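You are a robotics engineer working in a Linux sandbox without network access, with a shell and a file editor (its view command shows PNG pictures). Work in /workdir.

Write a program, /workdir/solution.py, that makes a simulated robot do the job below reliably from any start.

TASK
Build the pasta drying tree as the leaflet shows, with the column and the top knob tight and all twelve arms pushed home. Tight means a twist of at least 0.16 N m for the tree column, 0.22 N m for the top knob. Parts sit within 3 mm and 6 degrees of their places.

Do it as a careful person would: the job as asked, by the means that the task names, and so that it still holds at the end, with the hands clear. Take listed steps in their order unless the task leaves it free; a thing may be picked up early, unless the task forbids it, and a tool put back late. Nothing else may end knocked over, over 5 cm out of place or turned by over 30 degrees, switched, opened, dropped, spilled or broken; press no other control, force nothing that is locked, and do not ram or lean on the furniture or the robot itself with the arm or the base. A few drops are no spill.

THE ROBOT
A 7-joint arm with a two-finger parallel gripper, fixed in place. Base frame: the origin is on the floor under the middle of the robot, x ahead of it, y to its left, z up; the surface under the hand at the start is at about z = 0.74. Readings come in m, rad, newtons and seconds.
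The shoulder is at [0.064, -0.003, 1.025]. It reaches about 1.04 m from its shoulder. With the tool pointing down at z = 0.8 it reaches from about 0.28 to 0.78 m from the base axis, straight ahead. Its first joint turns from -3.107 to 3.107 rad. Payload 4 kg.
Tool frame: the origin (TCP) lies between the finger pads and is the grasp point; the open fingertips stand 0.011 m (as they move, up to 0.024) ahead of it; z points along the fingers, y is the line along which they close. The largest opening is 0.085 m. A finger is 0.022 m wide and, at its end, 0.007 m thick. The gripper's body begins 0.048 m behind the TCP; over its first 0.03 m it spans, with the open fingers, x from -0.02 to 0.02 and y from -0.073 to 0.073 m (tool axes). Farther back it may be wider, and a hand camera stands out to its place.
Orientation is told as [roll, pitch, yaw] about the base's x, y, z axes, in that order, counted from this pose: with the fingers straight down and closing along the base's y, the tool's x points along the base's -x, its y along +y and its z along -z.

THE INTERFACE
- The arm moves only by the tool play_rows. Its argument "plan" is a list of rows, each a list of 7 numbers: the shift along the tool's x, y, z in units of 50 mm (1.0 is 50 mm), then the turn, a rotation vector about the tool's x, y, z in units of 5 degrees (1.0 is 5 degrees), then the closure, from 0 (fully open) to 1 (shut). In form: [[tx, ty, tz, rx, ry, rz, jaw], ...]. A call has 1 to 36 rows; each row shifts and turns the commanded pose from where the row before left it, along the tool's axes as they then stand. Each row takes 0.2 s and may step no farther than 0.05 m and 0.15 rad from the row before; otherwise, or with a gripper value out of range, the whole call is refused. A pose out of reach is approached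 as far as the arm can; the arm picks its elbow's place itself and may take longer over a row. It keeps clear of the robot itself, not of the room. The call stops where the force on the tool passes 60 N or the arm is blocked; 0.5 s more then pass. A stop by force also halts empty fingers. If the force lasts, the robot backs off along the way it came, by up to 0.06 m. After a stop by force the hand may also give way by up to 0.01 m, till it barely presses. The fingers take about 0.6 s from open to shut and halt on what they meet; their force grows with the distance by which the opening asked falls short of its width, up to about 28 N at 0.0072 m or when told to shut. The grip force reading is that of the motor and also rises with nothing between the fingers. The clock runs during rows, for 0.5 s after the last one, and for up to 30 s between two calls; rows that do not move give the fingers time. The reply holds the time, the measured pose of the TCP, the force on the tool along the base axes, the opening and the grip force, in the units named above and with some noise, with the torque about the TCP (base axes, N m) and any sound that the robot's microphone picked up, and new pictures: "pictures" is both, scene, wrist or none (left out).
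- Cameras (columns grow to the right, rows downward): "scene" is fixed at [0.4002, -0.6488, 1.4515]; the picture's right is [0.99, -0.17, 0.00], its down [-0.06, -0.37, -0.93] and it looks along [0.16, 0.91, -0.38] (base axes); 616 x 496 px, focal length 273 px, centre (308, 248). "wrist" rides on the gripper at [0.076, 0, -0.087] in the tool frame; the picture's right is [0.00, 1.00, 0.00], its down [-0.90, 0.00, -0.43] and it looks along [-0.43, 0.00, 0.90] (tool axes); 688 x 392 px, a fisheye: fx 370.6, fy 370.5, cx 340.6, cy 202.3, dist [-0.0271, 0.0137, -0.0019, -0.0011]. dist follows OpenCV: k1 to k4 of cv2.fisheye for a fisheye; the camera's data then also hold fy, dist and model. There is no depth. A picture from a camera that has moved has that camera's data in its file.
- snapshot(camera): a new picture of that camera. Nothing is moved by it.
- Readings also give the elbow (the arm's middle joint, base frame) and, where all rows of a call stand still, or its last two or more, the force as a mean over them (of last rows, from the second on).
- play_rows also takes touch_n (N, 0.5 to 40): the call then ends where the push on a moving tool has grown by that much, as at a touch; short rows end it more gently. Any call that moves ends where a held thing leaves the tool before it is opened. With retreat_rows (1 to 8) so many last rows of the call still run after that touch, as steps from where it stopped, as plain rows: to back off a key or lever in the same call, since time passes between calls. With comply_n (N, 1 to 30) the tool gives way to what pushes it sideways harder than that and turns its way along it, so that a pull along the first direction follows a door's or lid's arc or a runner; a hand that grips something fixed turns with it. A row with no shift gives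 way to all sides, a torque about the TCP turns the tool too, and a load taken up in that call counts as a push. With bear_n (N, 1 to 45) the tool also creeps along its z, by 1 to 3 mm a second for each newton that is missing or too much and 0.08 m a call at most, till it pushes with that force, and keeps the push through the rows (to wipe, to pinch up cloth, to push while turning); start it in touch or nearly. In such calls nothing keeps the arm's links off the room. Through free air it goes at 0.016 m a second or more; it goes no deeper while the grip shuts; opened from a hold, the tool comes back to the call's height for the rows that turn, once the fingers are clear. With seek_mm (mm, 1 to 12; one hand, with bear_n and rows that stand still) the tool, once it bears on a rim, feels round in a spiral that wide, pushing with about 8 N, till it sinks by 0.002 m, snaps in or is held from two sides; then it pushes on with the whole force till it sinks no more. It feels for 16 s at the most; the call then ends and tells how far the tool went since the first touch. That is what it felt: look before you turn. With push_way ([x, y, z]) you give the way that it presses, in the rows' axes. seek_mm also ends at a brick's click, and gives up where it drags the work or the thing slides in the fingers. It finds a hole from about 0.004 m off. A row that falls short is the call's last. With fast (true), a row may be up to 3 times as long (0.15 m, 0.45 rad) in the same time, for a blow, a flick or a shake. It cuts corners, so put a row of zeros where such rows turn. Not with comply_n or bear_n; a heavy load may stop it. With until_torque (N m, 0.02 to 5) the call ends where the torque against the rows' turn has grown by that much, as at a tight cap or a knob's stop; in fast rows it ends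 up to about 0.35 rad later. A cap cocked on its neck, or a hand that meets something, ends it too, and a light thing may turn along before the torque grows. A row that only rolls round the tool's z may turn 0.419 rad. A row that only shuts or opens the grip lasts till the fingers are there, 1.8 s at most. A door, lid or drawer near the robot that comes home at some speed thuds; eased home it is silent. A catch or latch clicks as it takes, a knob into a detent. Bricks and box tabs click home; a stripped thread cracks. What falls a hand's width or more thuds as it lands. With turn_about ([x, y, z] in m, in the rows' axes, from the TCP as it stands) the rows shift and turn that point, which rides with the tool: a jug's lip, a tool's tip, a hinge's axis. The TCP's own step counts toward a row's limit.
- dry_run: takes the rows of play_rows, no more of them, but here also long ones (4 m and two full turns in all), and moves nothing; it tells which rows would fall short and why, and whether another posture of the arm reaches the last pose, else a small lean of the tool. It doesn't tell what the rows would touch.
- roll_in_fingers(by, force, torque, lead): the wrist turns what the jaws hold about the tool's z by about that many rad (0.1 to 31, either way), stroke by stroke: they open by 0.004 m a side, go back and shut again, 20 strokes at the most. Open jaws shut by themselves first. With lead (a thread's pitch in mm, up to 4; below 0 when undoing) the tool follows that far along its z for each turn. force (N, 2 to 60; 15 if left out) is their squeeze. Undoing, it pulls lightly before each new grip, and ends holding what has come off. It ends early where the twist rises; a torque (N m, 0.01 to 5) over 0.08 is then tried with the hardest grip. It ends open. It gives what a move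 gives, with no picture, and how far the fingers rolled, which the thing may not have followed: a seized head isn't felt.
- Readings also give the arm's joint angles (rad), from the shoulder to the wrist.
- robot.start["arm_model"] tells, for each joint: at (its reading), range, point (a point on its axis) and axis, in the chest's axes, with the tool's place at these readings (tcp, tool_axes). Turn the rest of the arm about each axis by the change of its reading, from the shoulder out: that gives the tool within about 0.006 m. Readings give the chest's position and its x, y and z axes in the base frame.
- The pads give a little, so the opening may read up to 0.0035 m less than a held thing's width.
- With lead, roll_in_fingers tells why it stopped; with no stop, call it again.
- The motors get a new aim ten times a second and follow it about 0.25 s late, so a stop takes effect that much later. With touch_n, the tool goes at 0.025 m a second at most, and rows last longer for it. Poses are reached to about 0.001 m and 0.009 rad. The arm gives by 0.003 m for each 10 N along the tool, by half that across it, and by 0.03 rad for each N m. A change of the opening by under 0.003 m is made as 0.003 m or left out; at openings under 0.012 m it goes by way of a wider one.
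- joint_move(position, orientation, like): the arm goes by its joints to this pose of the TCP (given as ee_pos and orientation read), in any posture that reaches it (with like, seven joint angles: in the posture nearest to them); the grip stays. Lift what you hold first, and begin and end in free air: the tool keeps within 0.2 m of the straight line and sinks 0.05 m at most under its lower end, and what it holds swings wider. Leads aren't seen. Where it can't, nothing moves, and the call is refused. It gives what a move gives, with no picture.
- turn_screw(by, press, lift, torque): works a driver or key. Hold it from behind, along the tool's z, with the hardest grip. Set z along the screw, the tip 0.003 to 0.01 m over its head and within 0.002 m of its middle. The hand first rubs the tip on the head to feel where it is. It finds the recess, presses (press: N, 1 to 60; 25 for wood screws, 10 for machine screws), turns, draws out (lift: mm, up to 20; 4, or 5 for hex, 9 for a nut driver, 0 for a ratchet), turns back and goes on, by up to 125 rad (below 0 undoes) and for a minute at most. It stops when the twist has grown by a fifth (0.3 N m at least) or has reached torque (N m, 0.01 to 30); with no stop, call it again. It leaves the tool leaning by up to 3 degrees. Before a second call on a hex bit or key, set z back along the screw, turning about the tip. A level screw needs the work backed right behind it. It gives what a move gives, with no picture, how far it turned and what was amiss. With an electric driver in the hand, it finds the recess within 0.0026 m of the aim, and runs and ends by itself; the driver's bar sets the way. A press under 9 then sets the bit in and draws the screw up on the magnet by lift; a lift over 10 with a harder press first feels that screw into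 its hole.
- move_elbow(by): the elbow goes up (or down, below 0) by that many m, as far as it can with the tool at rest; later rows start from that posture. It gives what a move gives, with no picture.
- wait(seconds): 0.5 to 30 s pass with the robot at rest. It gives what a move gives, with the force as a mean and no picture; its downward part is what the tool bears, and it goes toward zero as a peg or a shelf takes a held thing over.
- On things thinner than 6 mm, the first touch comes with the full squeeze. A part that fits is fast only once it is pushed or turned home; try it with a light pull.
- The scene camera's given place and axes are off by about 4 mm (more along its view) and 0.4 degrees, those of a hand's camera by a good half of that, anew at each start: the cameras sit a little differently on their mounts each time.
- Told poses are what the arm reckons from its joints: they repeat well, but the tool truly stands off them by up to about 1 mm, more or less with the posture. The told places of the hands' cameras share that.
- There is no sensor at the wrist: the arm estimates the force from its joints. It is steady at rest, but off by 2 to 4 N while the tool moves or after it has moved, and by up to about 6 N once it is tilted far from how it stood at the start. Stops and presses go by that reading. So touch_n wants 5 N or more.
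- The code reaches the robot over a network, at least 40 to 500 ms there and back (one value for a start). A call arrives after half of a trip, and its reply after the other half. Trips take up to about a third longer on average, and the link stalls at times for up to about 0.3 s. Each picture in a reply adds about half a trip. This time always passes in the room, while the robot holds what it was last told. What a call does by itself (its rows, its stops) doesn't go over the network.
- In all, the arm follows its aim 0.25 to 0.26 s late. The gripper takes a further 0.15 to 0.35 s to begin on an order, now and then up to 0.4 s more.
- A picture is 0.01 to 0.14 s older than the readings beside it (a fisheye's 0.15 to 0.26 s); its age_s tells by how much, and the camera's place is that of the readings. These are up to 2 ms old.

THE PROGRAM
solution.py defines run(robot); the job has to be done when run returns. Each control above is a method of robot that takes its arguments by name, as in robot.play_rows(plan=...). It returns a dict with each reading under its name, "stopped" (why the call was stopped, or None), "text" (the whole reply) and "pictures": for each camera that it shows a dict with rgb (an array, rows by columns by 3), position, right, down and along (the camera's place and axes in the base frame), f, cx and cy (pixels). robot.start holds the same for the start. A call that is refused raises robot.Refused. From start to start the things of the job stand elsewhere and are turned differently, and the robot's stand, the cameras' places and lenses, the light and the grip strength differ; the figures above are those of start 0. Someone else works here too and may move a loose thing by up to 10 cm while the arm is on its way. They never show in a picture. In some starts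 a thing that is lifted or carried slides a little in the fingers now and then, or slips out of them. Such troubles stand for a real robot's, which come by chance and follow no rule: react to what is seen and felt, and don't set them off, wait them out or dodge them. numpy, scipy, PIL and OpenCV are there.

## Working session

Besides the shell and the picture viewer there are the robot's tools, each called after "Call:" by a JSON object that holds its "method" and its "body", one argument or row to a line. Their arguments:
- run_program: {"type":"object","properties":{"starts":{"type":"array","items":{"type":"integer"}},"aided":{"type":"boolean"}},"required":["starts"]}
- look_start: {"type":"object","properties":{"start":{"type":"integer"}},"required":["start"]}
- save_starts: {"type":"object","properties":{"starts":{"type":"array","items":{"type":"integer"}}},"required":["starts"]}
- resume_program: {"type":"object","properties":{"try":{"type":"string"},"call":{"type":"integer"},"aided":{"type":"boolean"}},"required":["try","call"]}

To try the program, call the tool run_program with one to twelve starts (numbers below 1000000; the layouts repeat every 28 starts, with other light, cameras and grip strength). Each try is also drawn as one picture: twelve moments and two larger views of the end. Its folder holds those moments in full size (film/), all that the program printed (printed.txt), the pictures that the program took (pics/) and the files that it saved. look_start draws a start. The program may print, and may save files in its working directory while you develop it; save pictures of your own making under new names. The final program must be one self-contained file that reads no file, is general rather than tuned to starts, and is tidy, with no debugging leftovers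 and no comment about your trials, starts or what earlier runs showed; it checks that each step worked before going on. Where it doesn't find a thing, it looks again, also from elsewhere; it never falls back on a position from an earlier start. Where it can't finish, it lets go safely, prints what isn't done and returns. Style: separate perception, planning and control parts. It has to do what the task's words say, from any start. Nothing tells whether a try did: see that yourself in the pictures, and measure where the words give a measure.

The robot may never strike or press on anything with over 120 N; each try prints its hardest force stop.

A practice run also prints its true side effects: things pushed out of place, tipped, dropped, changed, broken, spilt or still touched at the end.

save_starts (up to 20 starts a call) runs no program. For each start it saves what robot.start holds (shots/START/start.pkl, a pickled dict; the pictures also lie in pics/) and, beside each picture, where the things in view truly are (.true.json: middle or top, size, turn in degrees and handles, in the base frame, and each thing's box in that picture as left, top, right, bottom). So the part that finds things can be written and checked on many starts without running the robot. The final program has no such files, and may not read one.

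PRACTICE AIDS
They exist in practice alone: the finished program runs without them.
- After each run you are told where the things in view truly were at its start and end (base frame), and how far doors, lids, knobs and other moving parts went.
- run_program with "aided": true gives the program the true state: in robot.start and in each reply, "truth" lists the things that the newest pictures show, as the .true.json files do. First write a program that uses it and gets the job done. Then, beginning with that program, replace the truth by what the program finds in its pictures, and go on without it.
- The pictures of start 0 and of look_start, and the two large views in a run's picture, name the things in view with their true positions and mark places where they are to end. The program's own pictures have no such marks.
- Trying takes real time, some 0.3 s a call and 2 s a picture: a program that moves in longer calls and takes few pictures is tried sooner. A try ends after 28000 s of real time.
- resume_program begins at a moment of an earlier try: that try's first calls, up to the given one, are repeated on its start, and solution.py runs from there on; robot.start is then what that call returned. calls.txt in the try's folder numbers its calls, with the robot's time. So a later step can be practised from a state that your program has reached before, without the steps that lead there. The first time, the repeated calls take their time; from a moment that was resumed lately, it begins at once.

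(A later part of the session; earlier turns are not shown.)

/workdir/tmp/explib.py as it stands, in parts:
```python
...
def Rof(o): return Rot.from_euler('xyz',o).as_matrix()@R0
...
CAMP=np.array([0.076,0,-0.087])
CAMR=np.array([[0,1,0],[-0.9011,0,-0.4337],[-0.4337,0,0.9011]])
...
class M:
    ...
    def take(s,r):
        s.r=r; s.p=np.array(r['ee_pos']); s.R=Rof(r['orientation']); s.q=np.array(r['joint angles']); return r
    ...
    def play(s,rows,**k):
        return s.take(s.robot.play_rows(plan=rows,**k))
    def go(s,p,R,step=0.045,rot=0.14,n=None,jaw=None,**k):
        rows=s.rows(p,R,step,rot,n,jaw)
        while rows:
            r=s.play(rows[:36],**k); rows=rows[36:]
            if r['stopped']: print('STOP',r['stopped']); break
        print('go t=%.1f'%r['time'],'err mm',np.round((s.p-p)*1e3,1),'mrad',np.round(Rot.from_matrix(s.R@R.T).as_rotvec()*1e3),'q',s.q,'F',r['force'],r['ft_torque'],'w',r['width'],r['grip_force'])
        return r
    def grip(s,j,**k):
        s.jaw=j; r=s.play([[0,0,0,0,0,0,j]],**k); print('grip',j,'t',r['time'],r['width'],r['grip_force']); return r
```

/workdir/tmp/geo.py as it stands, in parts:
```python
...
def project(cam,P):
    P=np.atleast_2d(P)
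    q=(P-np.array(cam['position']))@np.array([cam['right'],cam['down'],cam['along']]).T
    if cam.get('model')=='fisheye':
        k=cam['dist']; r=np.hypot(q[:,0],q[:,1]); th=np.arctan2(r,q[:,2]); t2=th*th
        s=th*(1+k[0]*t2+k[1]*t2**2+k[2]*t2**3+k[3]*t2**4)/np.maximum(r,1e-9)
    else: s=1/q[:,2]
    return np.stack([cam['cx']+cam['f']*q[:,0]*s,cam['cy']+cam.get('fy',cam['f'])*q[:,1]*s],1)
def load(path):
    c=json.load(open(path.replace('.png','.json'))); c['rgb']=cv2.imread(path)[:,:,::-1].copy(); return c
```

Call:
{"method": "run_program", "body": {
  "starts": [0]
}}

```text
start 0: the program ran to its end; ended at 51 s after 33 calls; force stops 0; side effects: none; picture: runs/005_start0/film.png
truly, at the start (base frame, m): marble base middle [0.437, 0.291, 0.759], turned -39.0 degrees; arm hub middle [0.112, 0.498, 0.754], turned 165.0 degrees; tree spacer middle [0.328, 0.202, 0.75], turned -157.0 degrees; drying arm middle [0.196, 0.773, 0.746], turned 34.0 degrees; drying arm middle [0.04, 0.619, 0.746], turned 134.0 degrees; drying arm middle [0.247, 0.595, 0.762], turned 52.0 degrees; drying arm middle [0.364, 0.478, 0.746], turned -126.0 degrees; arm hub middle [0.081, 0.689, 0.754], turned 69.0 degrees; tree spacer middle [0.805, -0.027, 0.75], turned 43.0 degrees; drying arm middle [0.435, 0.631, 0.746], turned 144.0 degrees; drying arm middle [0.349, 0.516, 0.762], turned 52.0 degrees; drying arm middle [0.59, 0.312, 0.746], turned -111.0 degrees; drying arm middle [0.792, 0.03, 0.746], turned 48.0 degrees; arm hub middle [0.243, 0.311, 0.754], turned -175.0 degrees; tree spacer middle [0.596, -0.042, 0.75], turned 105.0 degrees; drying arm middle [0.698, 0.174, 0.762], turned 46.0 degrees
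truly, at the end (base frame, m): marble base middle [0.437, 0.291, 0.759], turned -39.0 degrees; arm hub middle [0.112, 0.498, 0.754], turned 165.0 degrees; tree spacer middle [0.328, 0.202, 0.75], turned -157.0 degrees; drying arm middle [0.196, 0.773, 0.746], turned 34.0 degrees; drying arm middle [0.04, 0.619, 0.746], turned 134.0 degrees; drying arm middle [0.247, 0.595, 0.762], turned 52.0 degrees; drying arm middle [0.364, 0.478, 0.746], turned -126.0 degrees; arm hub middle [0.081, 0.689, 0.754], turned 69.0 degrees; tree spacer middle [0.805, -0.027, 0.75], turned 43.0 degrees; drying arm middle [0.435, 0.631, 0.746], turned 144.0 degrees; drying arm middle [0.349, 0.516, 0.762], turned 52.0 degrees; drying arm middle [0.59, 0.312, 0.746], turned -111.0 degrees; drying arm middle [0.792, 0.03, 0.746], turned 48.0 degrees; arm hub middle [0.243, 0.311, 0.754], turned -175.0 degrees; tree spacer middle [0.596, -0.042, 0.75], turned 105.0 degrees; drying arm middle [0.698, 0.174, 0.762], turned 46.0 degrees
grip 0.86 t 28.5 0.0124 0.1
grip 1.0 t 29.9 0.0 20.9
wall 23.917903423309326
grip 0 t 31.9 0.0848 0.1
go t=34.4 err mm [-0.4  0.3  0.3] mrad [-2.  2. -8.] q [-0.384  0.627  0.274  0.747 -0.162  1.784 -1.176] F [-0.4, 0.0, 2.6] [-0.06, 0.04, 0.1] w 0.0848 0.1
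go t=37.0 err mm [-1.  -0.4  1.1] mrad [ 4. -1.  2.] q [-0.003  0.459  0.199  1.346 -0.093  1.346 -1.536] F [1.3, 0.5, 0.1] [-0.15, 0.36, 0.05] w 0.0848 0.1
go t=38.6 err mm [ 0.3  0.9 -0.2] mrad [ 4. -1.  2.] q [-0.002  0.464  0.199  1.342 -0.094  1.344 -1.538] F [1.0, 0.2, 0.5] [-0.12, 0.12, 0.13] w 0.0848 0.0
go t=39.6 err mm [ 0.2  0.  -0.6] mrad [-5.  1.  2.] q [ 0.003  0.468  0.201  1.337 -0.086  1.346 -1.543] F [1.9, -0.9, 1.1] [0.02, 0.29, 0.1] w 0.0848 0.1
go t=40.6 err mm [-0.4  0.   0.3] mrad [0. 0. 2.] q [ 0.     0.466  0.199  1.339 -0.091  1.347 -1.538] F [1.9, -0.2, 0.2] [-0.06, 0.28, 0.04] w 0.0848 0.0
go t=41.5 err mm [-0.4 -0.5  0.2] mrad [ 4. -1.  2.] q [-0.003  0.466  0.199  1.339 -0.094  1.347 -1.538] F [0.9, 0.0, 0.6] [-0.15, 0.13, 0.06] w 0.0848 0.1
go t=42.5 err mm [0.9 0.7 0.3] mrad [-5.  1. -6.] q [ 0.007  0.469  0.202  1.333 -0.087  1.349 -1.555] F [0.7, -1.0, 2.3] [-0.06, 0.12, 0.16] w 0.0848 0.1
go t=43.5 err mm [-0.4  0.  -0.2] mrad [ 4. -1.  2.] q [-0.003  0.466  0.199  1.342 -0.094  1.344 -1.536] F [1.2, -0.2, -0.2] [-0.12, 0.26, 0.25] w 0.0848 0.1
go t=44.4 err mm [-0.4  0.2  0.4] mrad [-6.  1.  2.] q [ 0.005  0.466  0.201  1.34  -0.086  1.344 -1.545] F [1.6, -0.7, -0.3] [-0.02, 0.3, 0.13] w 0.0848 0.1
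go t=46.5 err mm [ 1.6 -2.1  1.4] mrad [ 5. -1. -6.] q [ 0.522  0.593  0.148  1.119 -0.087  1.433 -2.133] F [0.2, 2.2, 0.1] [-0.46, 0.2, -0.04] w 0.0848 0.1
go t=48.3 err mm [-0.2  2.3 -0.5] mrad [-5.  1.  2.] q [ 0.534  0.599  0.148  1.115 -0.08   1.435 -2.138] F [1.2, -1.5, 1.0] [0.18, 0.19, 0.12] w 0.0848 0.1
time: 50.1
ee_pos: [0.552, 0.2425, 1.0184]
orientation: [0.0, 0.005, 1.403]
force: [1.1, -1.6, 1.0]
mean force: [1.17, -1.62, 0.99]
ft_torque: [0.19, 0.19, 0.12]
width: 0.0848
grip_force: 0.0
joint angles: [0.534, 0.6, 0.148, 1.115, -0.08, 1.435, -2.138]
elbow: [0.268, 0.1172, 1.3723]
chest position: [-0.0002, -0.0001, 1.0248]
chest axes: [[1.0, 0.0, 0.0], [0.0, 1.0, 0.0], [0.0, 0.0, 1.0]]
would fall short: row 1, 2, 3 (row 1: joint 4 at its end (1 is at the shoulder); short by 0.033 m and 0.0 rad; no clear posture reaches the last pose from here)
{'stopped': None, 'text': 'every row is in reach', 'every row is in reach': '', 'pictures': {}}
wall 35.35002112388611
```

```bash
cd /workdir; cat runs/005*/printed.txt; ls runs/005*/pics/*.png
```

```text
go t=2.2 err mm [ 0.5 -0.5  1. ] mrad [3. 2. 2.] q [ 0.768  0.105  0.204  1.253 -0.024  1.787  1.573] F [1.2, 0.9, -0.3] [-0.15, 0.29, 0.05] w 0.0853 0.0
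go t=4.6 err mm [-1.2 -0.5  0.5] mrad [ 1. -3. -7.] q [ 0.14   0.297  0.679  0.885 -0.208  2.014  1.562] F [0.7, 0.3, 1.6] [-0.02, 0.31, -0.02] w 0.0853 0.1
time: 4.6
ee_pos: [0.4488, -0.1005, 1.2505]
orientation: [0.002, 0.002, -2.007]
force: [0.7, 0.3, 1.6]
ft_torque: [-0.02, 0.31, -0.02]
width: 0.0853
grip_force: 0.1
joint angles: [0.14, 0.297, 0.679, 0.885, -0.208, 2.014, 1.562]
elbow: [0.1868, 0.0109, 1.426]
joints allow a turn about the tool's z of: [4.712, -1.571]
chest position: [-0.0002, -0.0001, 1.0248]
chest axes: [[1.0, 0.0, 0.0], [0.0, 1.0, 0.0], [0.0, 0.0, 1.0]]
go t=7.8 err mm [-0.1 60.6  5.5] mrad [ -5.  -2. 307.] q [-6.560e-01  5.290e-01  2.000e-03  5.550e-01  2.000e-03  2.053e+00
  7.940e-01] F [-0.3, 0.4, 1.8] [-0.14, 0.06, -0.01] w 0.0853 0.1
go t=8.8 err mm [-0.1 49.6  3.7] mrad [ -7.  -7. 247.] q [-0.67   0.545  0.014  0.536 -0.007  2.051  0.756] F [1.9, -0.7, 1.8] [-0.06, 0.28, 0.05] w 0.0853 0.1
go t=10.2 err mm [-1.9 25.1  2.6] mrad [-24. -24. 126.] q [-0.777  0.581 -0.218  0.483  0.14   2.049  0.618] F [1.4, 2.0, 0.3] [-0.29, 0.36, 0.03] w 0.0853 0.1
go t=11.5 err mm [-1.7 22.1  0.8] mrad [-22. -22. 101.] q [-0.719  0.579 -0.003  0.482  0.003  2.049  0.649] F [1.5, -0.6, 1.6] [0.08, 0.37, 0.13] w 0.0853 0.0
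wall 6.315528631210327
wall 6.8925909996032715
grip 0.85 t 13.6 0.0132 0.0
go t=15.4 err mm [-1.5 16.7 -1. ] mrad [-3.700e+01  1.000e+00  1.257e+03] q [-0.703  0.586  0.063  0.473 -0.031  2.047  0.258] F [1.6, -0.4, -0.4] [-0.18, 0.34, 0.03] w 0.0132 0.0
grip 0 t 17.3 0.0853 0.0
grip 0.2 t 18.9 0.0685 0.0
grip 0.35 t 20.5 0.0552 0.0
grip 0.5 t 22.1 0.0424 0.1
grip 0.6 t 23.7 0.0344 0.1
grip 0.7 t 25.4 0.0252 0.0
grip 0.8 t 26.9 0.0172 0.1
grip 0.86 t 28.5 0.0124 0.1
grip 1.0 t 29.9 0.0 20.9
wall 23.917903423309326
grip 0 t 31.9 0.0848 0.1
go t=34.4 err mm [-0.4  0.3  0.3] mrad [-2.  2. -8.] q [-0.384  0.627  0.274  0.747 -0.162  1.784 -1.176] F [-0.4, 0.0, 2.6] [-0.06, 0.04, 0.1] w 0.0848 0.1
go t=37.0 err mm [-1.  -0.4  1.1] mrad [ 4. -1.  2.] q [-0.003  0.459  0.199  1.346 -0.093  1.346 -1.536] F [1.3, 0.5, 0.1] [-0.15, 0.36, 0.05] w 0.0848 0.1
go t=38.6 err mm [ 0.3  0.9 -0.2] mrad [ 4. -1.  2.] q [-0.002  0.464  0.199  1.342 -0.094  1.344 -1.538] F [1.0, 0.2, 0.5] [-0.12, 0.12, 0.13] w 0.0848 0.0
go t=39.6 err mm [ 0.2  0.  -0.6] mrad [-5.  1.  2.] q [ 0.003  0.468  0.201  1.337 -0.086  1.346 -1.543] F [1.9, -0.9, 1.1] [0.02, 0.29, 0.1] w 0.0848 0.1
go t=40.6 err mm [-0.4  0.   0.3] mrad [0. 0. 2.] q [ 0.     0.466  0.199  1.339 -0.091  1.347 -1.538] F [1.9, -0.2, 0.2] [-0.06, 0.28, 0.04] w 0.0848 0.0
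go t=41.5 err mm [-0.4 -0.5  0.2] mrad [ 4. -1.  2.] q [-0.003  0.466  0.199  1.339 -0.094  1.347 -1.538] F [0.9, 0.0, 0.6] [-0.15, 0.13, 0.06] w 0.0848 0.1
go t=42.5 err mm [0.9 0.7 0.3] mrad [-5.  1. -6.] q [ 0.007  0.469  0.202  1.333 -0.087  1.349 -1.555] F [0.7, -1.0, 2.3] [-0.06, 0.12, 0.16] w 0.0848 0.1
go t=43.5 err mm [-0.4  0.  -0.2] mrad [ 4. -1.  2.] q [-0.003  0.466  0.199  1.342 -0.094  1.344 -1.536] F [1.2, -0.2, -0.2] [-0.12, 0.26, 0.25] w 0.0848 0.1
go t=44.4 err mm [-0.4  0.2  0.4] mrad [-6.  1.  2.] q [ 0.005  0.466  0.201  1.34  -0.086  1.344 -1.545] F [1.6, -0.7, -0.3] [-0.02, 0.3, 0.13] w 0.0848 0.1
go t=46.5 err mm [ 1.6 -2.1  1.4] mrad [ 5. -1. -6.] q [ 0.522  0.593  0.148  1.119 -0.087  1.433 -2.133] F [0.2, 2.2, 0.1] [-0.46, 0.2, -0.04] w 0.0848 0.1
go t=48.3 err mm [-0.2  2.3 -0.5] mrad [-5.  1.  2.] q [ 0.534  0.599  0.148  1.115 -0.08   1.435 -2.138] F [1.2, -1.5, 1.0] [0.18, 0.19, 0.12] w 0.0848 0.1
time: 50.1
ee_pos: [0.552, 0.2425, 1.0184]
orientation: [0.0, 0.005, 1.403]
force: [1.1, -1.6, 1.0]
mean force: [1.17, -1.62, 0.99]
ft_torque: [0.19, 0.19, 0.12]
width: 0.0848
grip_force: 0.0
joint angles: [0.534, 0.6, 0.148, 1.115, -0.08, 1.435, -2.138]
elbow: [0.268, 0.1172, 1.3723]
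chest position: [-0.0002, -0.0001, 1.0248]
chest axes: [[1.0, 0.0, 0.0], [0.0, 1.0, 0.0], [0.0, 0.0, 1.0]]
would fall short: row 1, 2, 3 (row 1: joint 4 at its end (1 is at the shoulder); short by 0.033 m and 0.0 rad; no clear posture reaches the last pose from here)
{'stopped': None, 'text': 'every row is in reach', 'every row is in reach': '', 'pictures': {}}
wall 35.35002112388611
runs/005_start0/pics/000_scene.png
runs/005_start0/pics/000_wrist.png
runs/005_start0/pics/008_scene.png
runs/005_start0/pics/009_scene.png
runs/005_start0/pics/009_wrist.png
runs/005_start0/pics/010_scene.png
runs/005_start0/pics/011_scene.png
runs/005_start0/pics/011_wrist.png
runs/005_start0/pics/012_scene.png
runs/005_start0/pics/012_wrist.png
runs/005_start0/pics/013_scene.png
runs/005_start0/pics/013_wrist.png
runs/005_start0/pics/014_scene.png
runs/005_start0/pics/014_wrist.png
runs/005_start0/pics/015_scene.png
runs/005_start0/pics/015_wrist.png
runs/005_start0/pics/016_scene.png
runs/005_start0/pics/016_wrist.png
runs/005_start0/pics/017_scene.png
runs/005_start0/pics/017_wrist.png
runs/005_start0/pics/018_scene.png
runs/005_start0/pics/018_wrist.png
runs/005_start0/pics/019_scene.png
runs/005_start0/pics/019_wrist.png
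```

```bash
cd /workdir; python3 - <<'EOF'
import sys; sys.path.insert(0,'tmp')
from geo import *
P='runs/005_start0/pics/'
ims=[cv2.imread(P+f'{k:03d}_scene.png') for k in (8,9,11,18)]
cv2.imwrite('tmp/a.png',np.hstack([cv2.resize(i[0:440,170:450],None,fx=1.6,fy=1.6) for i in ims]))
ims=[cv2.imread(P+f'{k:03d}_wrist.png') for k in (11,13,16,18)]
cv2.imwrite('tmp/b.png',np.vstack([np.hstack(ims[:2]),np.hstack(ims[2:])]))
EOF
```

```text
(no output)
```

View /workdir/tmp/a.png

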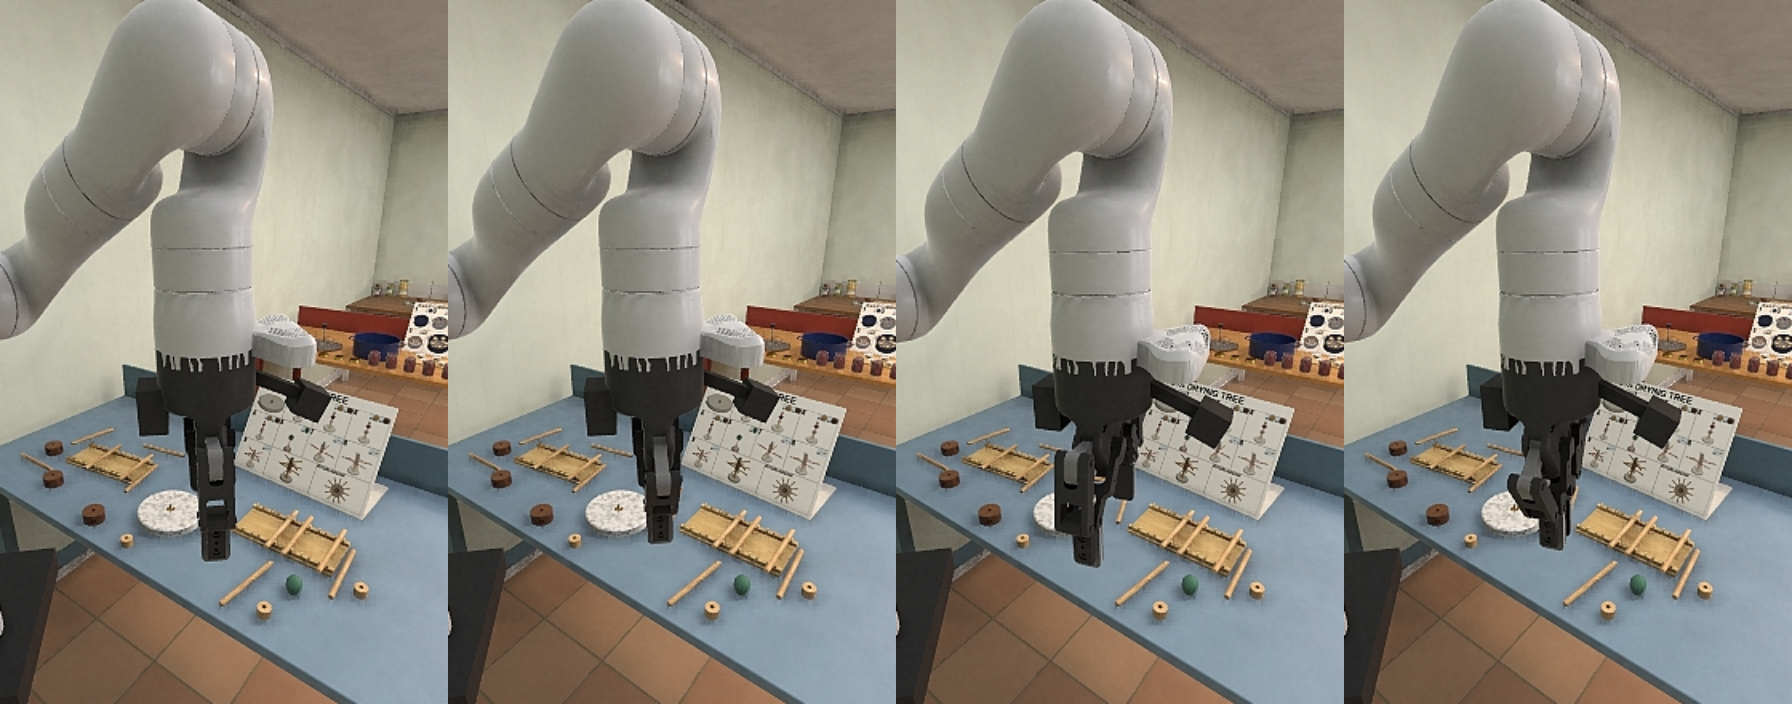

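View /workdir/tmp/b.png

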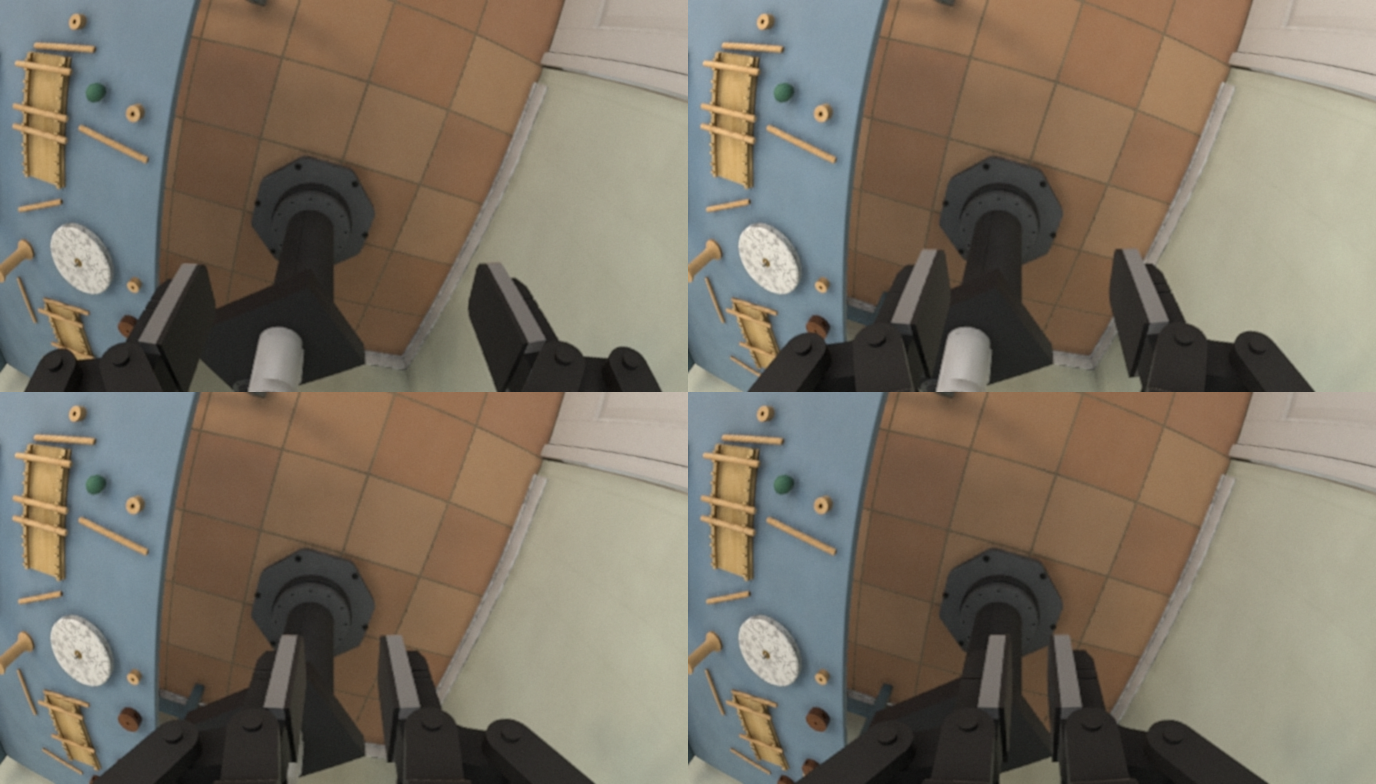

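```bash
cd /workdir; python3 - <<'EOF'
import sys; sys.path.insert(0,'tmp')
from geo import *
from explib import *
P='runs/005_start0/pics/'
s=load(P+'009_scene.png'); w=load(P+'009_wrist.png')
Rc=np.array([w['right'],w['down'],w['along']])
R=Rc.T@CAMR; p=np.array(w['position'])-R@CAMP
xs=np.arange(-0.12,0.13,0.0003); zs=np.arange(-0.25,0.05,0.0003)
X,Z=np.meshgrid(xs,zs)
Pw=p+X.reshape(-1,1)*R[:,0]+Z.reshape(-1,1)*R[:,2]
uv=project(s,Pw).reshape(*X.shape,2).astype(np.float32)
im=cv2.remap(s['rgb'],uv[...,0],uv[...,1],cv2.INTER_CUBIC)
im=(255*(im/255.)**0.6).astype(np.uint8)
for x in np.arange(-0.12,0.13,0.02):
    u=int((x+0.12)/0.0003); cv2.line(im,(u,0),(u,999),(255,255,0),1); cv2.putText(im,'%d'%round(x*1000),(u+2,12),0,0.4,(255,0,0))
for z in np.arange(-0.24,0.05,0.02):
    v=int((z+0.25)/0.0003); cv2.line(im,(0,v),(999,v),(255,255,0),1); cv2.putText(im,'%d'%round(z*1000),(2,v-2),0,0.4,(255,0,0))
cv2.imwrite('tmp/a.png',im[:,:,::-1]); print(R.T@(np.array(s['position'])-p))
EOF
cat tmp/explib.py > solution.py; cat >> solution.py <<'EOF'
def run(robot):
    m=M(robot); t0=time.time()
    R=Rof([0,0,-2.5])
    m.go([0.45,0.25,1.0],R)
    def step(d,n=1,z=0,w=(0,0,0)):
        p0=m.p.copy(); R0_=m.R.copy()
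        rows=[[*(float(x) for x in R.T@np.array(d)/1000/0.05/n),*[float(x) for x in np.degrees(np.array(w)/1000)/5/n],0]]*n+[[0]*7]*z
        r=m.play(rows)
        print('step',d,w,n,z,'t',r['time'],'moved',np.round((m.p-p0)*1e3,1),'pos',np.round((m.p-[0.45,0.25,1.0])*1e3,1),'rot',np.round(Rot.from_matrix(m.R@R.T).as_rotvec()*1e3),m.q,r['force'])
    for i in range(2): step([0,0,0])
    for i in range(5): step([0.3,0,0])
    for i in range(5): step([-0.3,0,0])
    for i in range(5): step([0,0.3,0])
    for i in range(5): step([0,-0.3,0])
    for i in range(3): step([0,2,0])
    for i in range(3): step([0,-2,0],z=2)
    for i in range(3): step([0,0,-10])
    for i in range(3): step([0,0,10],n=3)
    for i in range(3): step([0,0,0],w=(3,0,0))
    for i in range(3): step([0,0,0],w=(-3,0,0))
    for i in range(3): step([0,0,0],w=(0,0,3))
    for i in range(3): step([0,0,0],w=(0,0,-3))
    step([0,40,0]); step([0,0,0]); step([0,0,0])
    step([0,-40,0],n=4,z=2); step([0,0,0]); step([0,0,0])
EOF
```

```text
[-0.01982472  0.31777124 -0.22565588]
```

View /workdir/tmp/a.png

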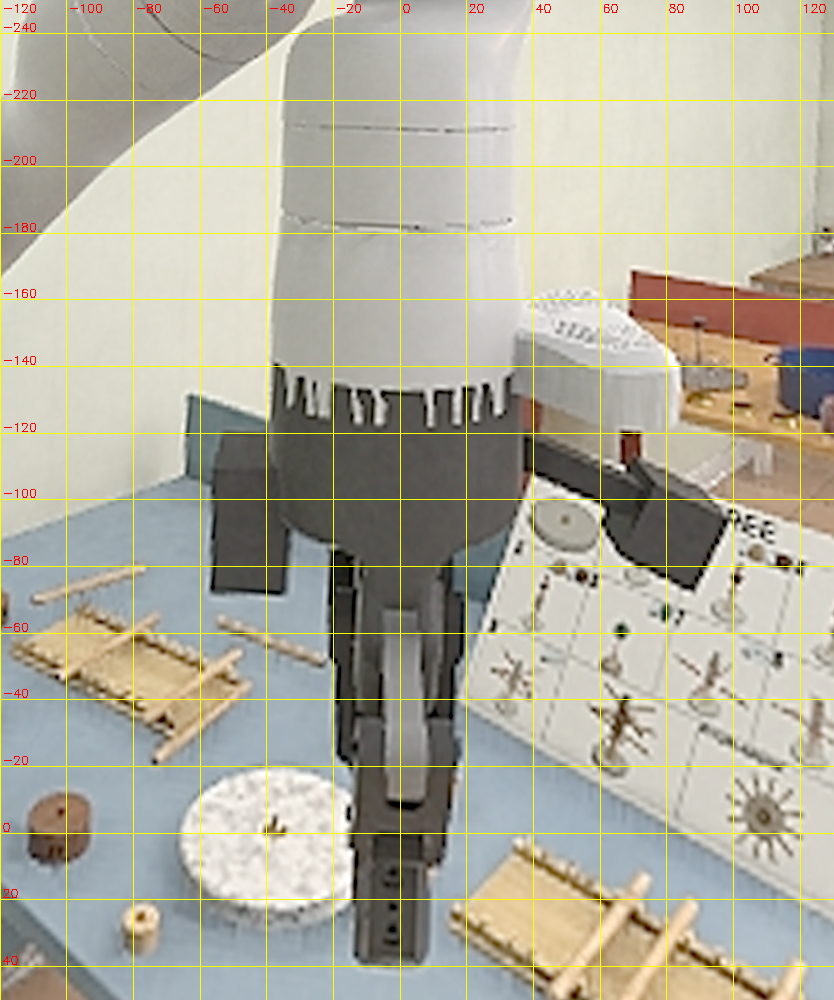

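Call:
{"method": "run_program", "body": {
  "starts": [0],
  "aided": true
}}

```text
start 0: the program ran to its end; ended at 58 s after 53 calls; force stops 0; side effects: none; picture: runs/006_start0/film.png
truly, at the start (base frame, m): marble base middle [0.437, 0.291, 0.759], turned -39.0 degrees; arm hub middle [0.112, 0.498, 0.754], turned 165.0 degrees; tree spacer middle [0.328, 0.202, 0.75], turned -157.0 degrees; drying arm middle [0.196, 0.773, 0.746], turned 34.0 degrees; drying arm middle [0.04, 0.619, 0.746], turned 134.0 degrees; drying arm middle [0.247, 0.595, 0.762], turned 52.0 degrees; drying arm middle [0.364, 0.478, 0.746], turned -126.0 degrees; arm hub middle [0.081, 0.689, 0.754], turned 69.0 degrees; tree spacer middle [0.805, -0.027, 0.75], turned 43.0 degrees; drying arm middle [0.435, 0.631, 0.746], turned 144.0 degrees; drying arm middle [0.349, 0.516, 0.762], turned 52.0 degrees; drying arm middle [0.59, 0.312, 0.746], turned -111.0 degrees; drying arm middle [0.792, 0.03, 0.746], turned 48.0 degrees; arm hub middle [0.243, 0.311, 0.754], turned -175.0 degrees; tree spacer middle [0.596, -0.042, 0.75], turned 105.0 degrees; drying arm middle [0.698, 0.174, 0.762], turned 46.0 degrees
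truly, at the end (base frame, m): marble base middle [0.437, 0.291, 0.759], turned -39.0 degrees; arm hub middle [0.112, 0.498, 0.754], turned 165.0 degrees; tree spacer middle [0.328, 0.202, 0.75], turned -157.0 degrees; drying arm middle [0.196, 0.773, 0.746], turned 34.0 degrees; drying arm middle [0.04, 0.619, 0.746], turned 134.0 degrees; drying arm middle [0.247, 0.595, 0.762], turned 52.0 degrees; drying arm middle [0.364, 0.478, 0.746], turned -126.0 degrees; arm hub middle [0.081, 0.689, 0.754], turned 69.0 degrees; tree spacer middle [0.805, -0.027, 0.75], turned 43.0 degrees; drying arm middle [0.435, 0.631, 0.746], turned 144.0 degrees; drying arm middle [0.349, 0.516, 0.762], turned 52.0 degrees; drying arm middle [0.59, 0.312, 0.746], turned -111.0 degrees; drying arm middle [0.792, 0.03, 0.746], turned 48.0 degrees; arm hub middle [0.243, 0.311, 0.754], turned -175.0 degrees; tree spacer middle [0.596, -0.042, 0.75], turned 105.0 degrees; drying arm middle [0.698, 0.174, 0.762], turned 46.0 degrees
t [4. 1. 1.] [ 0.922  0.429  0.532  1.513 -0.227  1.26   0.284] [1.8, 0.0, 0.0]
step [0, 0, 0] (-3, 0, 0) 1 0 t 43.4 moved [0. 0. 0.] pos [-0.4  0.6 -0.7] rot [4. 1. 1.] [ 0.922  0.429  0.532  1.513 -0.227  1.26   0.284] [1.8, -0.1, 0.0]
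step [0, 0, 0] (-3, 0, 0) 1 0 t 44.3 moved [0. 0. 0.] pos [-0.4  0.6 -0.7] rot [4. 1. 1.] [ 0.922  0.429  0.532  1.513 -0.227  1.26   0.284] [1.8, -0.1, 0.0]
step [0, 0, 0] (-3, 0, 0) 1 0 t 45.3 moved [0. 0. 0.] pos [-0.4  0.6 -0.7] rot [4. 1. 1.] [ 0.922  0.429  0.532  1.513 -0.227  1.26   0.284] [1.7, -0.1, -0.1]
step [0, 0, 0] (0, 0, 3) 1 0 t 46.3 moved [0. 0. 0.] pos [-0.4  0.6 -0.7] rot [4. 1. 1.] [ 0.922  0.429  0.532  1.513 -0.227  1.26   0.284] [1.8, -0.1, 0.0]
step [0, 0, 0] (0, 0, 3) 1 0 t 47.2 moved [ 0.1 -0.1  0.1] pos [-0.3  0.5 -0.6] rot [ 4.  0. -8.] [ 0.922  0.429  0.534  1.513 -0.229  1.262  0.276] [2.0, 0.0, 0.3]
step [0, 0, 0] (0, 0, 3) 1 0 t 48.2 moved [-0.1  0.1 -0.1] pos [-0.4  0.6 -0.7] rot [ 2.  2. -8.] [ 0.922  0.429  0.534  1.513 -0.229  1.262  0.276] [1.9, 0.1, 0.3]
step [0, 0, 0] (0, 0, -3) 1 0 t 49.2 moved [0.1 0.  0. ] pos [-0.3  0.6 -0.7] rot [ 4.  0. -8.] [ 0.922  0.429  0.534  1.513 -0.229  1.262  0.276] [1.9, 0.1, 0.3]
step [0, 0, 0] (0, 0, -3) 1 0 t 50.1 moved [-0.1  0.  -0.1] pos [-0.4  0.6 -0.8] rot [3. 2. 3.] [ 0.922  0.429  0.532  1.513 -0.227  1.26   0.284] [1.8, 0.1, 0.9]
step [0, 0, 0] (0, 0, -3) 1 0 t 51.1 moved [0.1 0.  0.2] pos [-0.3  0.6 -0.6] rot [4. 1. 1.] [ 0.92   0.429  0.532  1.513 -0.227  1.26   0.283] [1.7, 0.0, 0.8]
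step [0, 40, 0] (0, 0, 0) 1 0 t 52.0 moved [-0.3 39.9  0.1] pos [-0.6 40.5 -0.5] rot [2. 1. 1.] [ 0.979  0.485  0.546  1.429 -0.257  1.299  0.227] [1.2, 0.6, 0.3]
step [0, 0, 0] (0, 0, 0) 1 0 t 53.0 moved [ 0.  -0.3  0. ] pos [-0.6 40.2 -0.5] rot [4. 1. 1.] [ 0.979  0.483  0.545  1.433 -0.257  1.295  0.229] [1.9, 0.4, 0.2]
step [0, 0, 0] (0, 0, 0) 1 0 t 54.0 moved [0. 0. 0.] pos [-0.6 40.2 -0.5] rot [4. 1. 1.] [ 0.979  0.483  0.545  1.433 -0.257  1.295  0.229] [2.0, 0.3, 0.2]
step [0, -40, 0] (0, 0, 0) 4 2 t 55.9 moved [  0.1 -40.4   0. ] pos [-0.5 -0.2 -0.5] rot [4. 1. 1.] [ 0.932  0.429  0.55   1.515 -0.234  1.262  0.291] [1.4, 1.6, -0.2]
step [0, 0, 0] (0, 0, 0) 1 0 t 56.9 moved [ 0.   0.1 -0.2] pos [-0.5 -0.1 -0.7] rot [3. 2. 1.] [ 0.932  0.429  0.55   1.515 -0.234  1.262  0.291] [1.4, 1.7, -0.2]
step [0, 0, 0] (0, 0, 0) 1 0 t 57.8 moved [0.  0.  0.1] pos [-0.5 -0.1 -0.6] rot [4. 1. 1.] [ 0.932  0.429  0.55   1.515 -0.234  1.262  0.291] [1.4, 1.6, -0.2]
```

```bash
cd /workdir; cat runs/006*/printed.txt | head -36
```

```text
go t=4.2 err mm [0.4 0.1 0.3] mrad [ 3.  2. -3.] q [ 0.93   0.433  0.55   1.51  -0.236  1.267  0.29 ] F [-0.7, 1.0, 0.9] [-0.39, -0.05, 0.0] w 0.0853 0.0
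step [0, 0, 0] (0, 0, 0) 1 0 t 5.2 moved [-0.3  0.1 -0.1] pos [0.1 0.2 0.2] rot [4. 1. 1.] [ 0.932  0.431  0.55   1.511 -0.234  1.265  0.291] [-0.1, 0.9, 0.9]
step [0, 0, 0] (0, 0, 0) 1 0 t 6.1 moved [ 0.   0.  -0.1] pos [0.1 0.2 0.1] rot [4. 1. 1.] [ 0.932  0.431  0.55   1.511 -0.236  1.265  0.291] [0.0, 0.8, 0.8]
step [0.3, 0, 0] (0, 0, 0) 1 0 t 7.1 moved [0. 0. 0.] pos [0.1 0.2 0.1] rot [3. 2. 1.] [ 0.932  0.431  0.55   1.511 -0.236  1.265  0.291] [0.0, 0.9, 1.0]
step [0.3, 0, 0] (0, 0, 0) 1 0 t 8.1 moved [0. 0. 0.] pos [0.1 0.2 0.1] rot [4. 1. 1.] [ 0.932  0.431  0.55   1.511 -0.236  1.265  0.291] [0.0, 0.8, 1.0]
step [0.3, 0, 0] (0, 0, 0) 1 0 t 9.0 moved [ 1.1 -0.3 -0.1] pos [ 1.2 -0.1  0. ] rot [3. 2. 1.] [ 0.929  0.433  0.55   1.508 -0.236  1.265  0.293] [0.0, 0.3, 1.8]
step [0.3, 0, 0] (0, 0, 0) 1 0 t 9.9 moved [0. 0. 0.] pos [ 1.2 -0.1  0. ] rot [4. 1. 1.] [ 0.929  0.433  0.55   1.508 -0.236  1.265  0.293] [0.0, 0.2, 1.7]
step [0.3, 0, 0] (0, 0, 0) 1 0 t 10.9 moved [0. 0. 0.] pos [ 1.2 -0.1  0. ] rot [4. 1. 1.] [ 0.929  0.433  0.55   1.508 -0.236  1.265  0.293] [0.0, 0.2, 1.7]
step [-0.3, 0, 0] (0, 0, 0) 1 0 t 11.9 moved [0. 0. 0.] pos [ 1.2 -0.1  0. ] rot [3. 2. 1.] [ 0.929  0.433  0.55   1.508 -0.236  1.265  0.293] [0.0, 0.1, 1.7]
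step [-0.3, 0, 0] (0, 0, 0) 1 0 t 12.8 moved [0. 0. 0.] pos [ 1.2 -0.1  0. ] rot [4. 1. 1.] [ 0.929  0.433  0.55   1.508 -0.236  1.265  0.293] [-0.1, 0.1, 1.7]
step [-0.3, 0, 0] (0, 0, 0) 1 0 t 13.8 moved [0. 0. 0.] pos [ 1.2 -0.1  0. ] rot [4. 1. 1.] [ 0.929  0.433  0.55   1.508 -0.236  1.265  0.293] [0.1, 0.2, 1.8]
step [-0.3, 0, 0] (0, 0, 0) 1 0 t 14.7 moved [-1.2  0.4  0.1] pos [0.  0.3 0.1] rot [4. 1. 1.] [ 0.932  0.431  0.55   1.511 -0.234  1.265  0.291] [0.7, 1.5, 0.7]
step [-0.3, 0, 0] (0, 0, 0) 1 0 t 15.8 moved [ 0.1 -0.1 -0.1] pos [0.1 0.2 0. ] rot [3. 2. 1.] [ 0.93   0.431  0.55   1.511 -0.234  1.265  0.291] [0.7, 1.5, 0.7]
step [0, 0.3, 0] (0, 0, 0) 1 0 t 16.7 moved [0. 0. 0.] pos [0.1 0.2 0. ] rot [3. 2. 1.] [ 0.93   0.431  0.55   1.511 -0.234  1.265  0.291] [0.6, 1.5, 0.7]
step [0, 0.3, 0] (0, 0, 0) 1 0 t 17.7 moved [0. 0. 0.] pos [0.1 0.2 0. ] rot [4. 1. 1.] [ 0.93   0.431  0.55   1.511 -0.234  1.265  0.291] [0.7, 1.5, 0.6]
step [0, 0.3, 0] (0, 0, 0) 1 0 t 18.6 moved [0.  1.  0.1] pos [0.1 1.2 0.1] rot [3. 2. 1.] [ 0.932  0.433  0.548  1.508 -0.236  1.265  0.29 ] [0.7, 0.1, 1.0]
step [0, 0.3, 0] (0, 0, 0) 1 0 t 19.6 moved [ 0.1 -0.1  0. ] pos [0.2 1.1 0.1] rot [4. 1. 1.] [ 0.932  0.433  0.548  1.508 -0.236  1.265  0.29 ] [0.7, 0.0, 1.0]
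step [0, 0.3, 0] (0, 0, 0) 1 0 t 20.5 moved [0. 0. 0.] pos [0.2 1.1 0.1] rot [3. 2. 1.] [ 0.932  0.433  0.548  1.508 -0.236  1.265  0.29 ] [0.7, 0.0, 1.0]
step [0, -0.3, 0] (0, 0, 0) 1 0 t 21.5 moved [-0.1  0.   0. ] pos [0.1 1.1 0.1] rot [3. 2. 1.] [ 0.932  0.433  0.548  1.508 -0.236  1.265  0.29 ] [0.7, 0.0, 1.0]
step [0, -0.3, 0] (0, 0, 0) 1 0 t 22.4 moved [0.1 0.  0. ] pos [0.2 1.1 0.1] rot [3. 2. 1.] [ 0.932  0.433  0.548  1.508 -0.236  1.265  0.29 ] [0.7, 0.1, 1.0]
step [0, -0.3, 0] (0, 0, 0) 1 0 t 23.4 moved [0. 0. 0.] pos [0.2 1.1 0.1] rot [4. 1. 1.] [ 0.932  0.433  0.548  1.508 -0.236  1.265  0.29 ] [0.6, 0.1, 1.0]
step [0, -0.3, 0] (0, 0, 0) 1 0 t 24.3 moved [-0.3 -0.9  0.1] pos [-0.1  0.2  0.2] rot [4. 1. 1.] [ 0.93   0.431  0.55   1.511 -0.234  1.265  0.291] [0.3, -0.9, 0.6]
step [0, -0.3, 0] (0, 0, 0) 1 0 t 25.3 moved [0.  0.1 0. ] pos [-0.1  0.3  0.2] rot [4. 1. 1.] [ 0.93   0.431  0.55   1.511 -0.234  1.265  0.291] [0.2, -0.8, 0.5]
step [0, 2, 0] (0, 0, 0) 1 0 t 26.4 moved [ 0.5  2.2 -0.2] pos [0.4 2.5 0. ] rot [3. 2. 1.] [ 0.932  0.435  0.548  1.506 -0.236  1.267  0.288] [1.3, -1.5, 0.5]
step [0, 2, 0] (0, 0, 0) 1 0 t 27.4 moved [-0.9  2.1  0. ] pos [-0.5  4.6  0. ] rot [3. 2. 1.] [ 0.935  0.435  0.546  1.504 -0.236  1.267  0.283] [1.7, -1.8, 0.0]
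step [0, 2, 0] (0, 0, 0) 1 0 t 28.3 moved [ 0.2  2.1 -0.2] pos [-0.3  6.7 -0.2] rot [3. 2. 1.] [ 0.937  0.438  0.545  1.499 -0.236  1.269  0.279] [-0.1, -1.3, 0.1]
step [0, -2, 0] (0, 0, 0) 1 2 t 29.7 moved [-0.1 -2.3  0.2] pos [-0.4  4.4  0. ] rot [4. 1. 1.] [ 0.935  0.435  0.546  1.504 -0.236  1.267  0.283] [0.0, 0.1, 0.7]
step [0, -2, 0] (0, 0, 0) 1 2 t 31.1 moved [ 0.7 -2.4 -0.1] pos [ 0.3  2.  -0.1] rot [4. 1. 1.] [ 0.93   0.433  0.546  1.508 -0.234  1.265  0.288] [0.1, 1.2, 0.8]
step [0, -2, 0] (0, 0, 0) 1 2 t 32.4 moved [-0.3 -1.9  0.1] pos [0.  0.1 0. ] rot [4. 1. 1.] [ 0.929  0.431  0.546  1.511 -0.234  1.264  0.29 ] [0.9, 1.7, -0.2]
step [0, 0, -10] (0, 0, 0) 1 0 t 33.4 moved [  0.   -0.1 -10.3] pos [  0.    0.  -10.3] rot [3. 2. 1.] [ 0.925  0.44   0.541  1.531 -0.237  1.237  0.295] [1.4, -0.8, 2.5]
step [0, 0, -10] (0, 0, 0) 1 0 t 34.4 moved [ 0.   0.1 -9.7] pos [  0.    0.1 -20. ] rot [3. 2. 1.] [ 0.923  0.449  0.536  1.552 -0.243  1.208  0.298] [0.8, -0.3, 2.3]
step [0, 0, -10] (0, 0, 0) 1 0 t 35.4 moved [  0.1   0.  -10.7] pos [  0.1   0.1 -30.7] rot [3. 2. 1.] [ 0.92   0.459  0.531  1.573 -0.248  1.178  0.304] [1.7, 0.8, 3.4]
step [0, 0, 10] (0, 0, 0) 3 0 t 36.8 moved [-0.6 -0.1 10.2] pos [ -0.5   0.  -20.5] rot [4. 1. 1.] [ 0.922  0.447  0.531  1.555 -0.241  1.204  0.297] [1.6, -0.7, -1.3]
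step [0, 0, 10] (0, 0, 0) 3 0 t 38.1 moved [-0.1 -0.3 10.3] pos [ -0.6  -0.3 -10.2] rot [4. 1. 1.] [ 0.922  0.436  0.532  1.534 -0.234  1.234  0.291] [1.3, -0.5, -1.1]
step [0, 0, 10] (0, 0, 0) 3 0 t 39.5 moved [0.3 1.  9.5] pos [-0.3  0.7 -0.7] rot [4. 1. 1.] [ 0.922  0.429  0.532  1.513 -0.227  1.26   0.284] [1.7, -0.1, 0.0]
step [0, 0, 0] (3, 0, 0) 1 0 t 40.5 moved [ 0.  -0.1  0. ] pos [-0.3  0.6 -0.7] rot [4. 1. 1.] [ 0.922  0.429  0.532  1.513 -0.227  1.26   0.284] [1.7, 0.0, 0.0]
```

```bash
cd /workdir; cat tmp/explib.py > solution.py; cat >> solution.py <<'EOF'
def run(robot):
    m=M(robot)
    R=Rof([0,0,-2.5])
    m.go([0.40,0.30,1.10],R)
    c=np.array([0.538,0.464,0]); b=np.array([0.437,0.291,0]); Z=np.array([0,0,1.])
    m.go(c+Z*1.07,R,jaw=0.55,pictures='wrist')
    print([t for t in m.r['truth'] if t['name'] in('tree column','top knob')])
    m.go(c+Z*0.99,R,step=0.02)
    m.grip(1,pictures='wrist')
    m.go(c+Z*1.06,R,step=0.02)
    m.go(b+Z*1.05,R,step=0.02,pictures='wrist')
    print([t for t in m.r['truth'] if t['name'] in('tree column','top knob')])
    m.go(b+Z*1.034,R,step=0.02)
    m.go(b+Z*1.0,R,step=0.003,touch_n=5,pictures='both')
    print(m.r['text'])
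    r=m.take(robot.roll_in_fingers(by=31,force=30,torque=0.25,lead=1.25)); print(r['text'])
    r=m.play([[0,0,0,0,0,0,0.5]],pictures='wrist'); print(r['text'])
    print([t for t in m.r['truth'] if t['name'] in('tree column','top knob')])
EOF
```

```text
(no output)
```

Call:
{"method": "run_program", "body": {
  "starts": [0],
  "aided": true
}}

```text
start 0: the program ran to its end; ended at 44 s after 10 calls; force stops 0; side effects: none; picture: runs/007_start0/film.png
truly, at the start (base frame, m): marble base middle [0.437, 0.291, 0.759], turned -39.0 degrees; arm hub middle [0.112, 0.498, 0.754], turned 165.0 degrees; tree spacer middle [0.328, 0.202, 0.75], turned -157.0 degrees; drying arm middle [0.196, 0.773, 0.746], turned 34.0 degrees; drying arm middle [0.04, 0.619, 0.746], turned 134.0 degrees; drying arm middle [0.247, 0.595, 0.762], turned 52.0 degrees; drying arm middle [0.364, 0.478, 0.746], turned -126.0 degrees; arm hub middle [0.081, 0.689, 0.754], turned 69.0 degrees; tree spacer middle [0.805, -0.027, 0.75], turned 43.0 degrees; drying arm middle [0.435, 0.631, 0.746], turned 144.0 degrees; drying arm middle [0.349, 0.516, 0.762], turned 52.0 degrees; drying arm middle [0.59, 0.312, 0.746], turned -111.0 degrees; drying arm middle [0.792, 0.03, 0.746], turned 48.0 degrees; arm hub middle [0.243, 0.311, 0.754], turned -175.0 degrees; tree spacer middle [0.596, -0.042, 0.75], turned 105.0 degrees; drying arm middle [0.698, 0.174, 0.762], turned 46.0 degrees
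truly, at the end (base frame, m): marble base middle [0.437, 0.291, 0.759], turned -39.0 degrees; arm hub middle [0.112, 0.498, 0.754], turned 165.0 degrees; tree spacer middle [0.328, 0.202, 0.75], turned -157.0 degrees; drying arm middle [0.196, 0.773, 0.746], turned 34.0 degrees; drying arm middle [0.04, 0.619, 0.746], turned 134.0 degrees; drying arm middle [0.247, 0.595, 0.762], turned 52.0 degrees; drying arm middle [0.364, 0.478, 0.746], turned -126.0 degrees; arm hub middle [0.081, 0.689, 0.754], turned 69.0 degrees; tree spacer middle [0.805, -0.027, 0.75], turned 43.0 degrees; drying arm middle [0.435, 0.631, 0.746], turned 144.0 degrees; drying arm middle [0.349, 0.516, 0.762], turned 52.0 degrees; drying arm middle [0.59, 0.312, 0.746], turned -111.0 degrees; drying arm middle [0.792, 0.03, 0.746], turned 48.0 degrees; arm hub middle [0.243, 0.311, 0.754], turned -175.0 degrees; tree spacer middle [0.596, -0.042, 0.75], turned 105.0 degrees; drying arm middle [0.698, 0.174, 0.762], turned 46.0 degrees
 [0.9, 0.6, 1.3] [-0.02, 0.26, -0.01] w 0.038 0.1
[]
go t=9.8 err mm [ 0.  -0.5  0.9] mrad [1. 6. 4.] q [ 0.784  1.009  0.094  0.396 -0.086  1.74  -0.101] F [0.1, 0.4, 0.8] [-0.15, -0.03, -0.03] w 0.038 0.2
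grip 1 t 11.3 0.008 27.8
go t=12.8 err mm [ -0.8  -0.5 -30.9] mrad [ 1. -2. -3.] q [ 0.771  1.11   0.11   0.04  -0.106  1.99  -0.127] F [0.9, 1.7, 0.6] [-0.24, 0.13, 0.03] w 0.008 27.8
go t=15.9 err mm [-0.2 -0.8 -0.7] mrad [ 1. -2. -3.] q [ 0.773  0.403  0.185  1.34  -0.073  1.403  0.049] F [1.9, 0.7, -2.6] [-0.02, 0.37, 0.02] w 0.008 28.2
[]
go t=17.1 err mm [0.  0.4 0.1] mrad [0. 0. 8.] q [ 0.771  0.412  0.18   1.375 -0.073  1.36   0.058] F [1.2, -1.2, 1.9] [0.15, 0.12, 0.18] w 0.008 27.4
STOP stopped in row 5: the force on the tool changed by as much as was asked; the commanded pose now lies on the row's line, as far along as the tool got
go t=18.9 err mm [ 0.8  0.7 26.3] mrad [-1.  2.  8.] q [ 0.77   0.419  0.178  1.389 -0.073  1.34   0.059] F [0.9, -1.1, 0.9] [0.11, 0.12, 0.22] w 0.008 27.3
time: 18.9
ee_pos: [0.4378, 0.2917, 1.0263]
orientation: [0.0, -0.002, -2.492]
force: [0.9, -1.1, 0.9]
ft_torque: [0.11, 0.12, 0.22]
width: 0.008
grip_force: 27.3
joint angles: [0.77, 0.419, 0.178, 1.389, -0.073, 1.34, 0.059]
elbow: [0.1881, 0.1159, 1.4089]
joints allow a turn about the tool's z of: [3.84, -4.014]
chest position: [-0.0002, -0.0001, 1.0248]
chest axes: [[1.0, 0.0, 0.0], [0.0, 1.0, 0.0], [0.0, 0.0, 1.0]]
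stopped in row 5: the force on the tool changed by as much as was asked; the commanded pose now lies on the row's line, as far along as the tool got
time: 41.9
ee_pos: [0.438, 0.2935, 1.0249]
orientation: [0.007, 0.0, -2.85]
force: [1.9, 0.5, 2.7]
mean force: [1.92, 0.44, 2.61]
ft_torque: [-0.14, 0.36, 0.13]
width: 0.0
grip_force: 22.7
joint angles: [0.829, 0.426, 0.257, 1.389, -0.101, 1.34, -0.278]
elbow: [0.183, 0.126, 1.4069]
chest position: [-0.0002, -0.0001, 1.0248]
chest axes: [[1.0, 0.0, 0.0], [0.0, 1.0, 0.0], [0.0, 0.0, 1.0]]
fingers rolled: 3.491
strokes: 2
stopped: the grip shut on nothing
time: 43.6
ee_pos: [0.438, 0.2935, 1.0249]
orientation: [0.007, 0.0, -2.85]
force: [1.9, 0.4, 2.6]
mean force: [1.91, 0.41, 2.62]
ft_torque: [-0.13, 0.37, 0.13]
width: 0.0424
grip_force: 0.1
joint angles: [0.829, 0.426, 0.257, 1.389, -0.101, 1.34, -0.278]
elbow: [0.183, 0.126, 1.4069]
joints allow a turn about the tool's z of: [3.491, -4.363]
chest position: [-0.0002, -0.0001, 1.0248]
chest axes: [[1.0, 0.0, 0.0], [0.0, 1.0, 0.0], [0.0, 0.0, 1.0]]
[]
```

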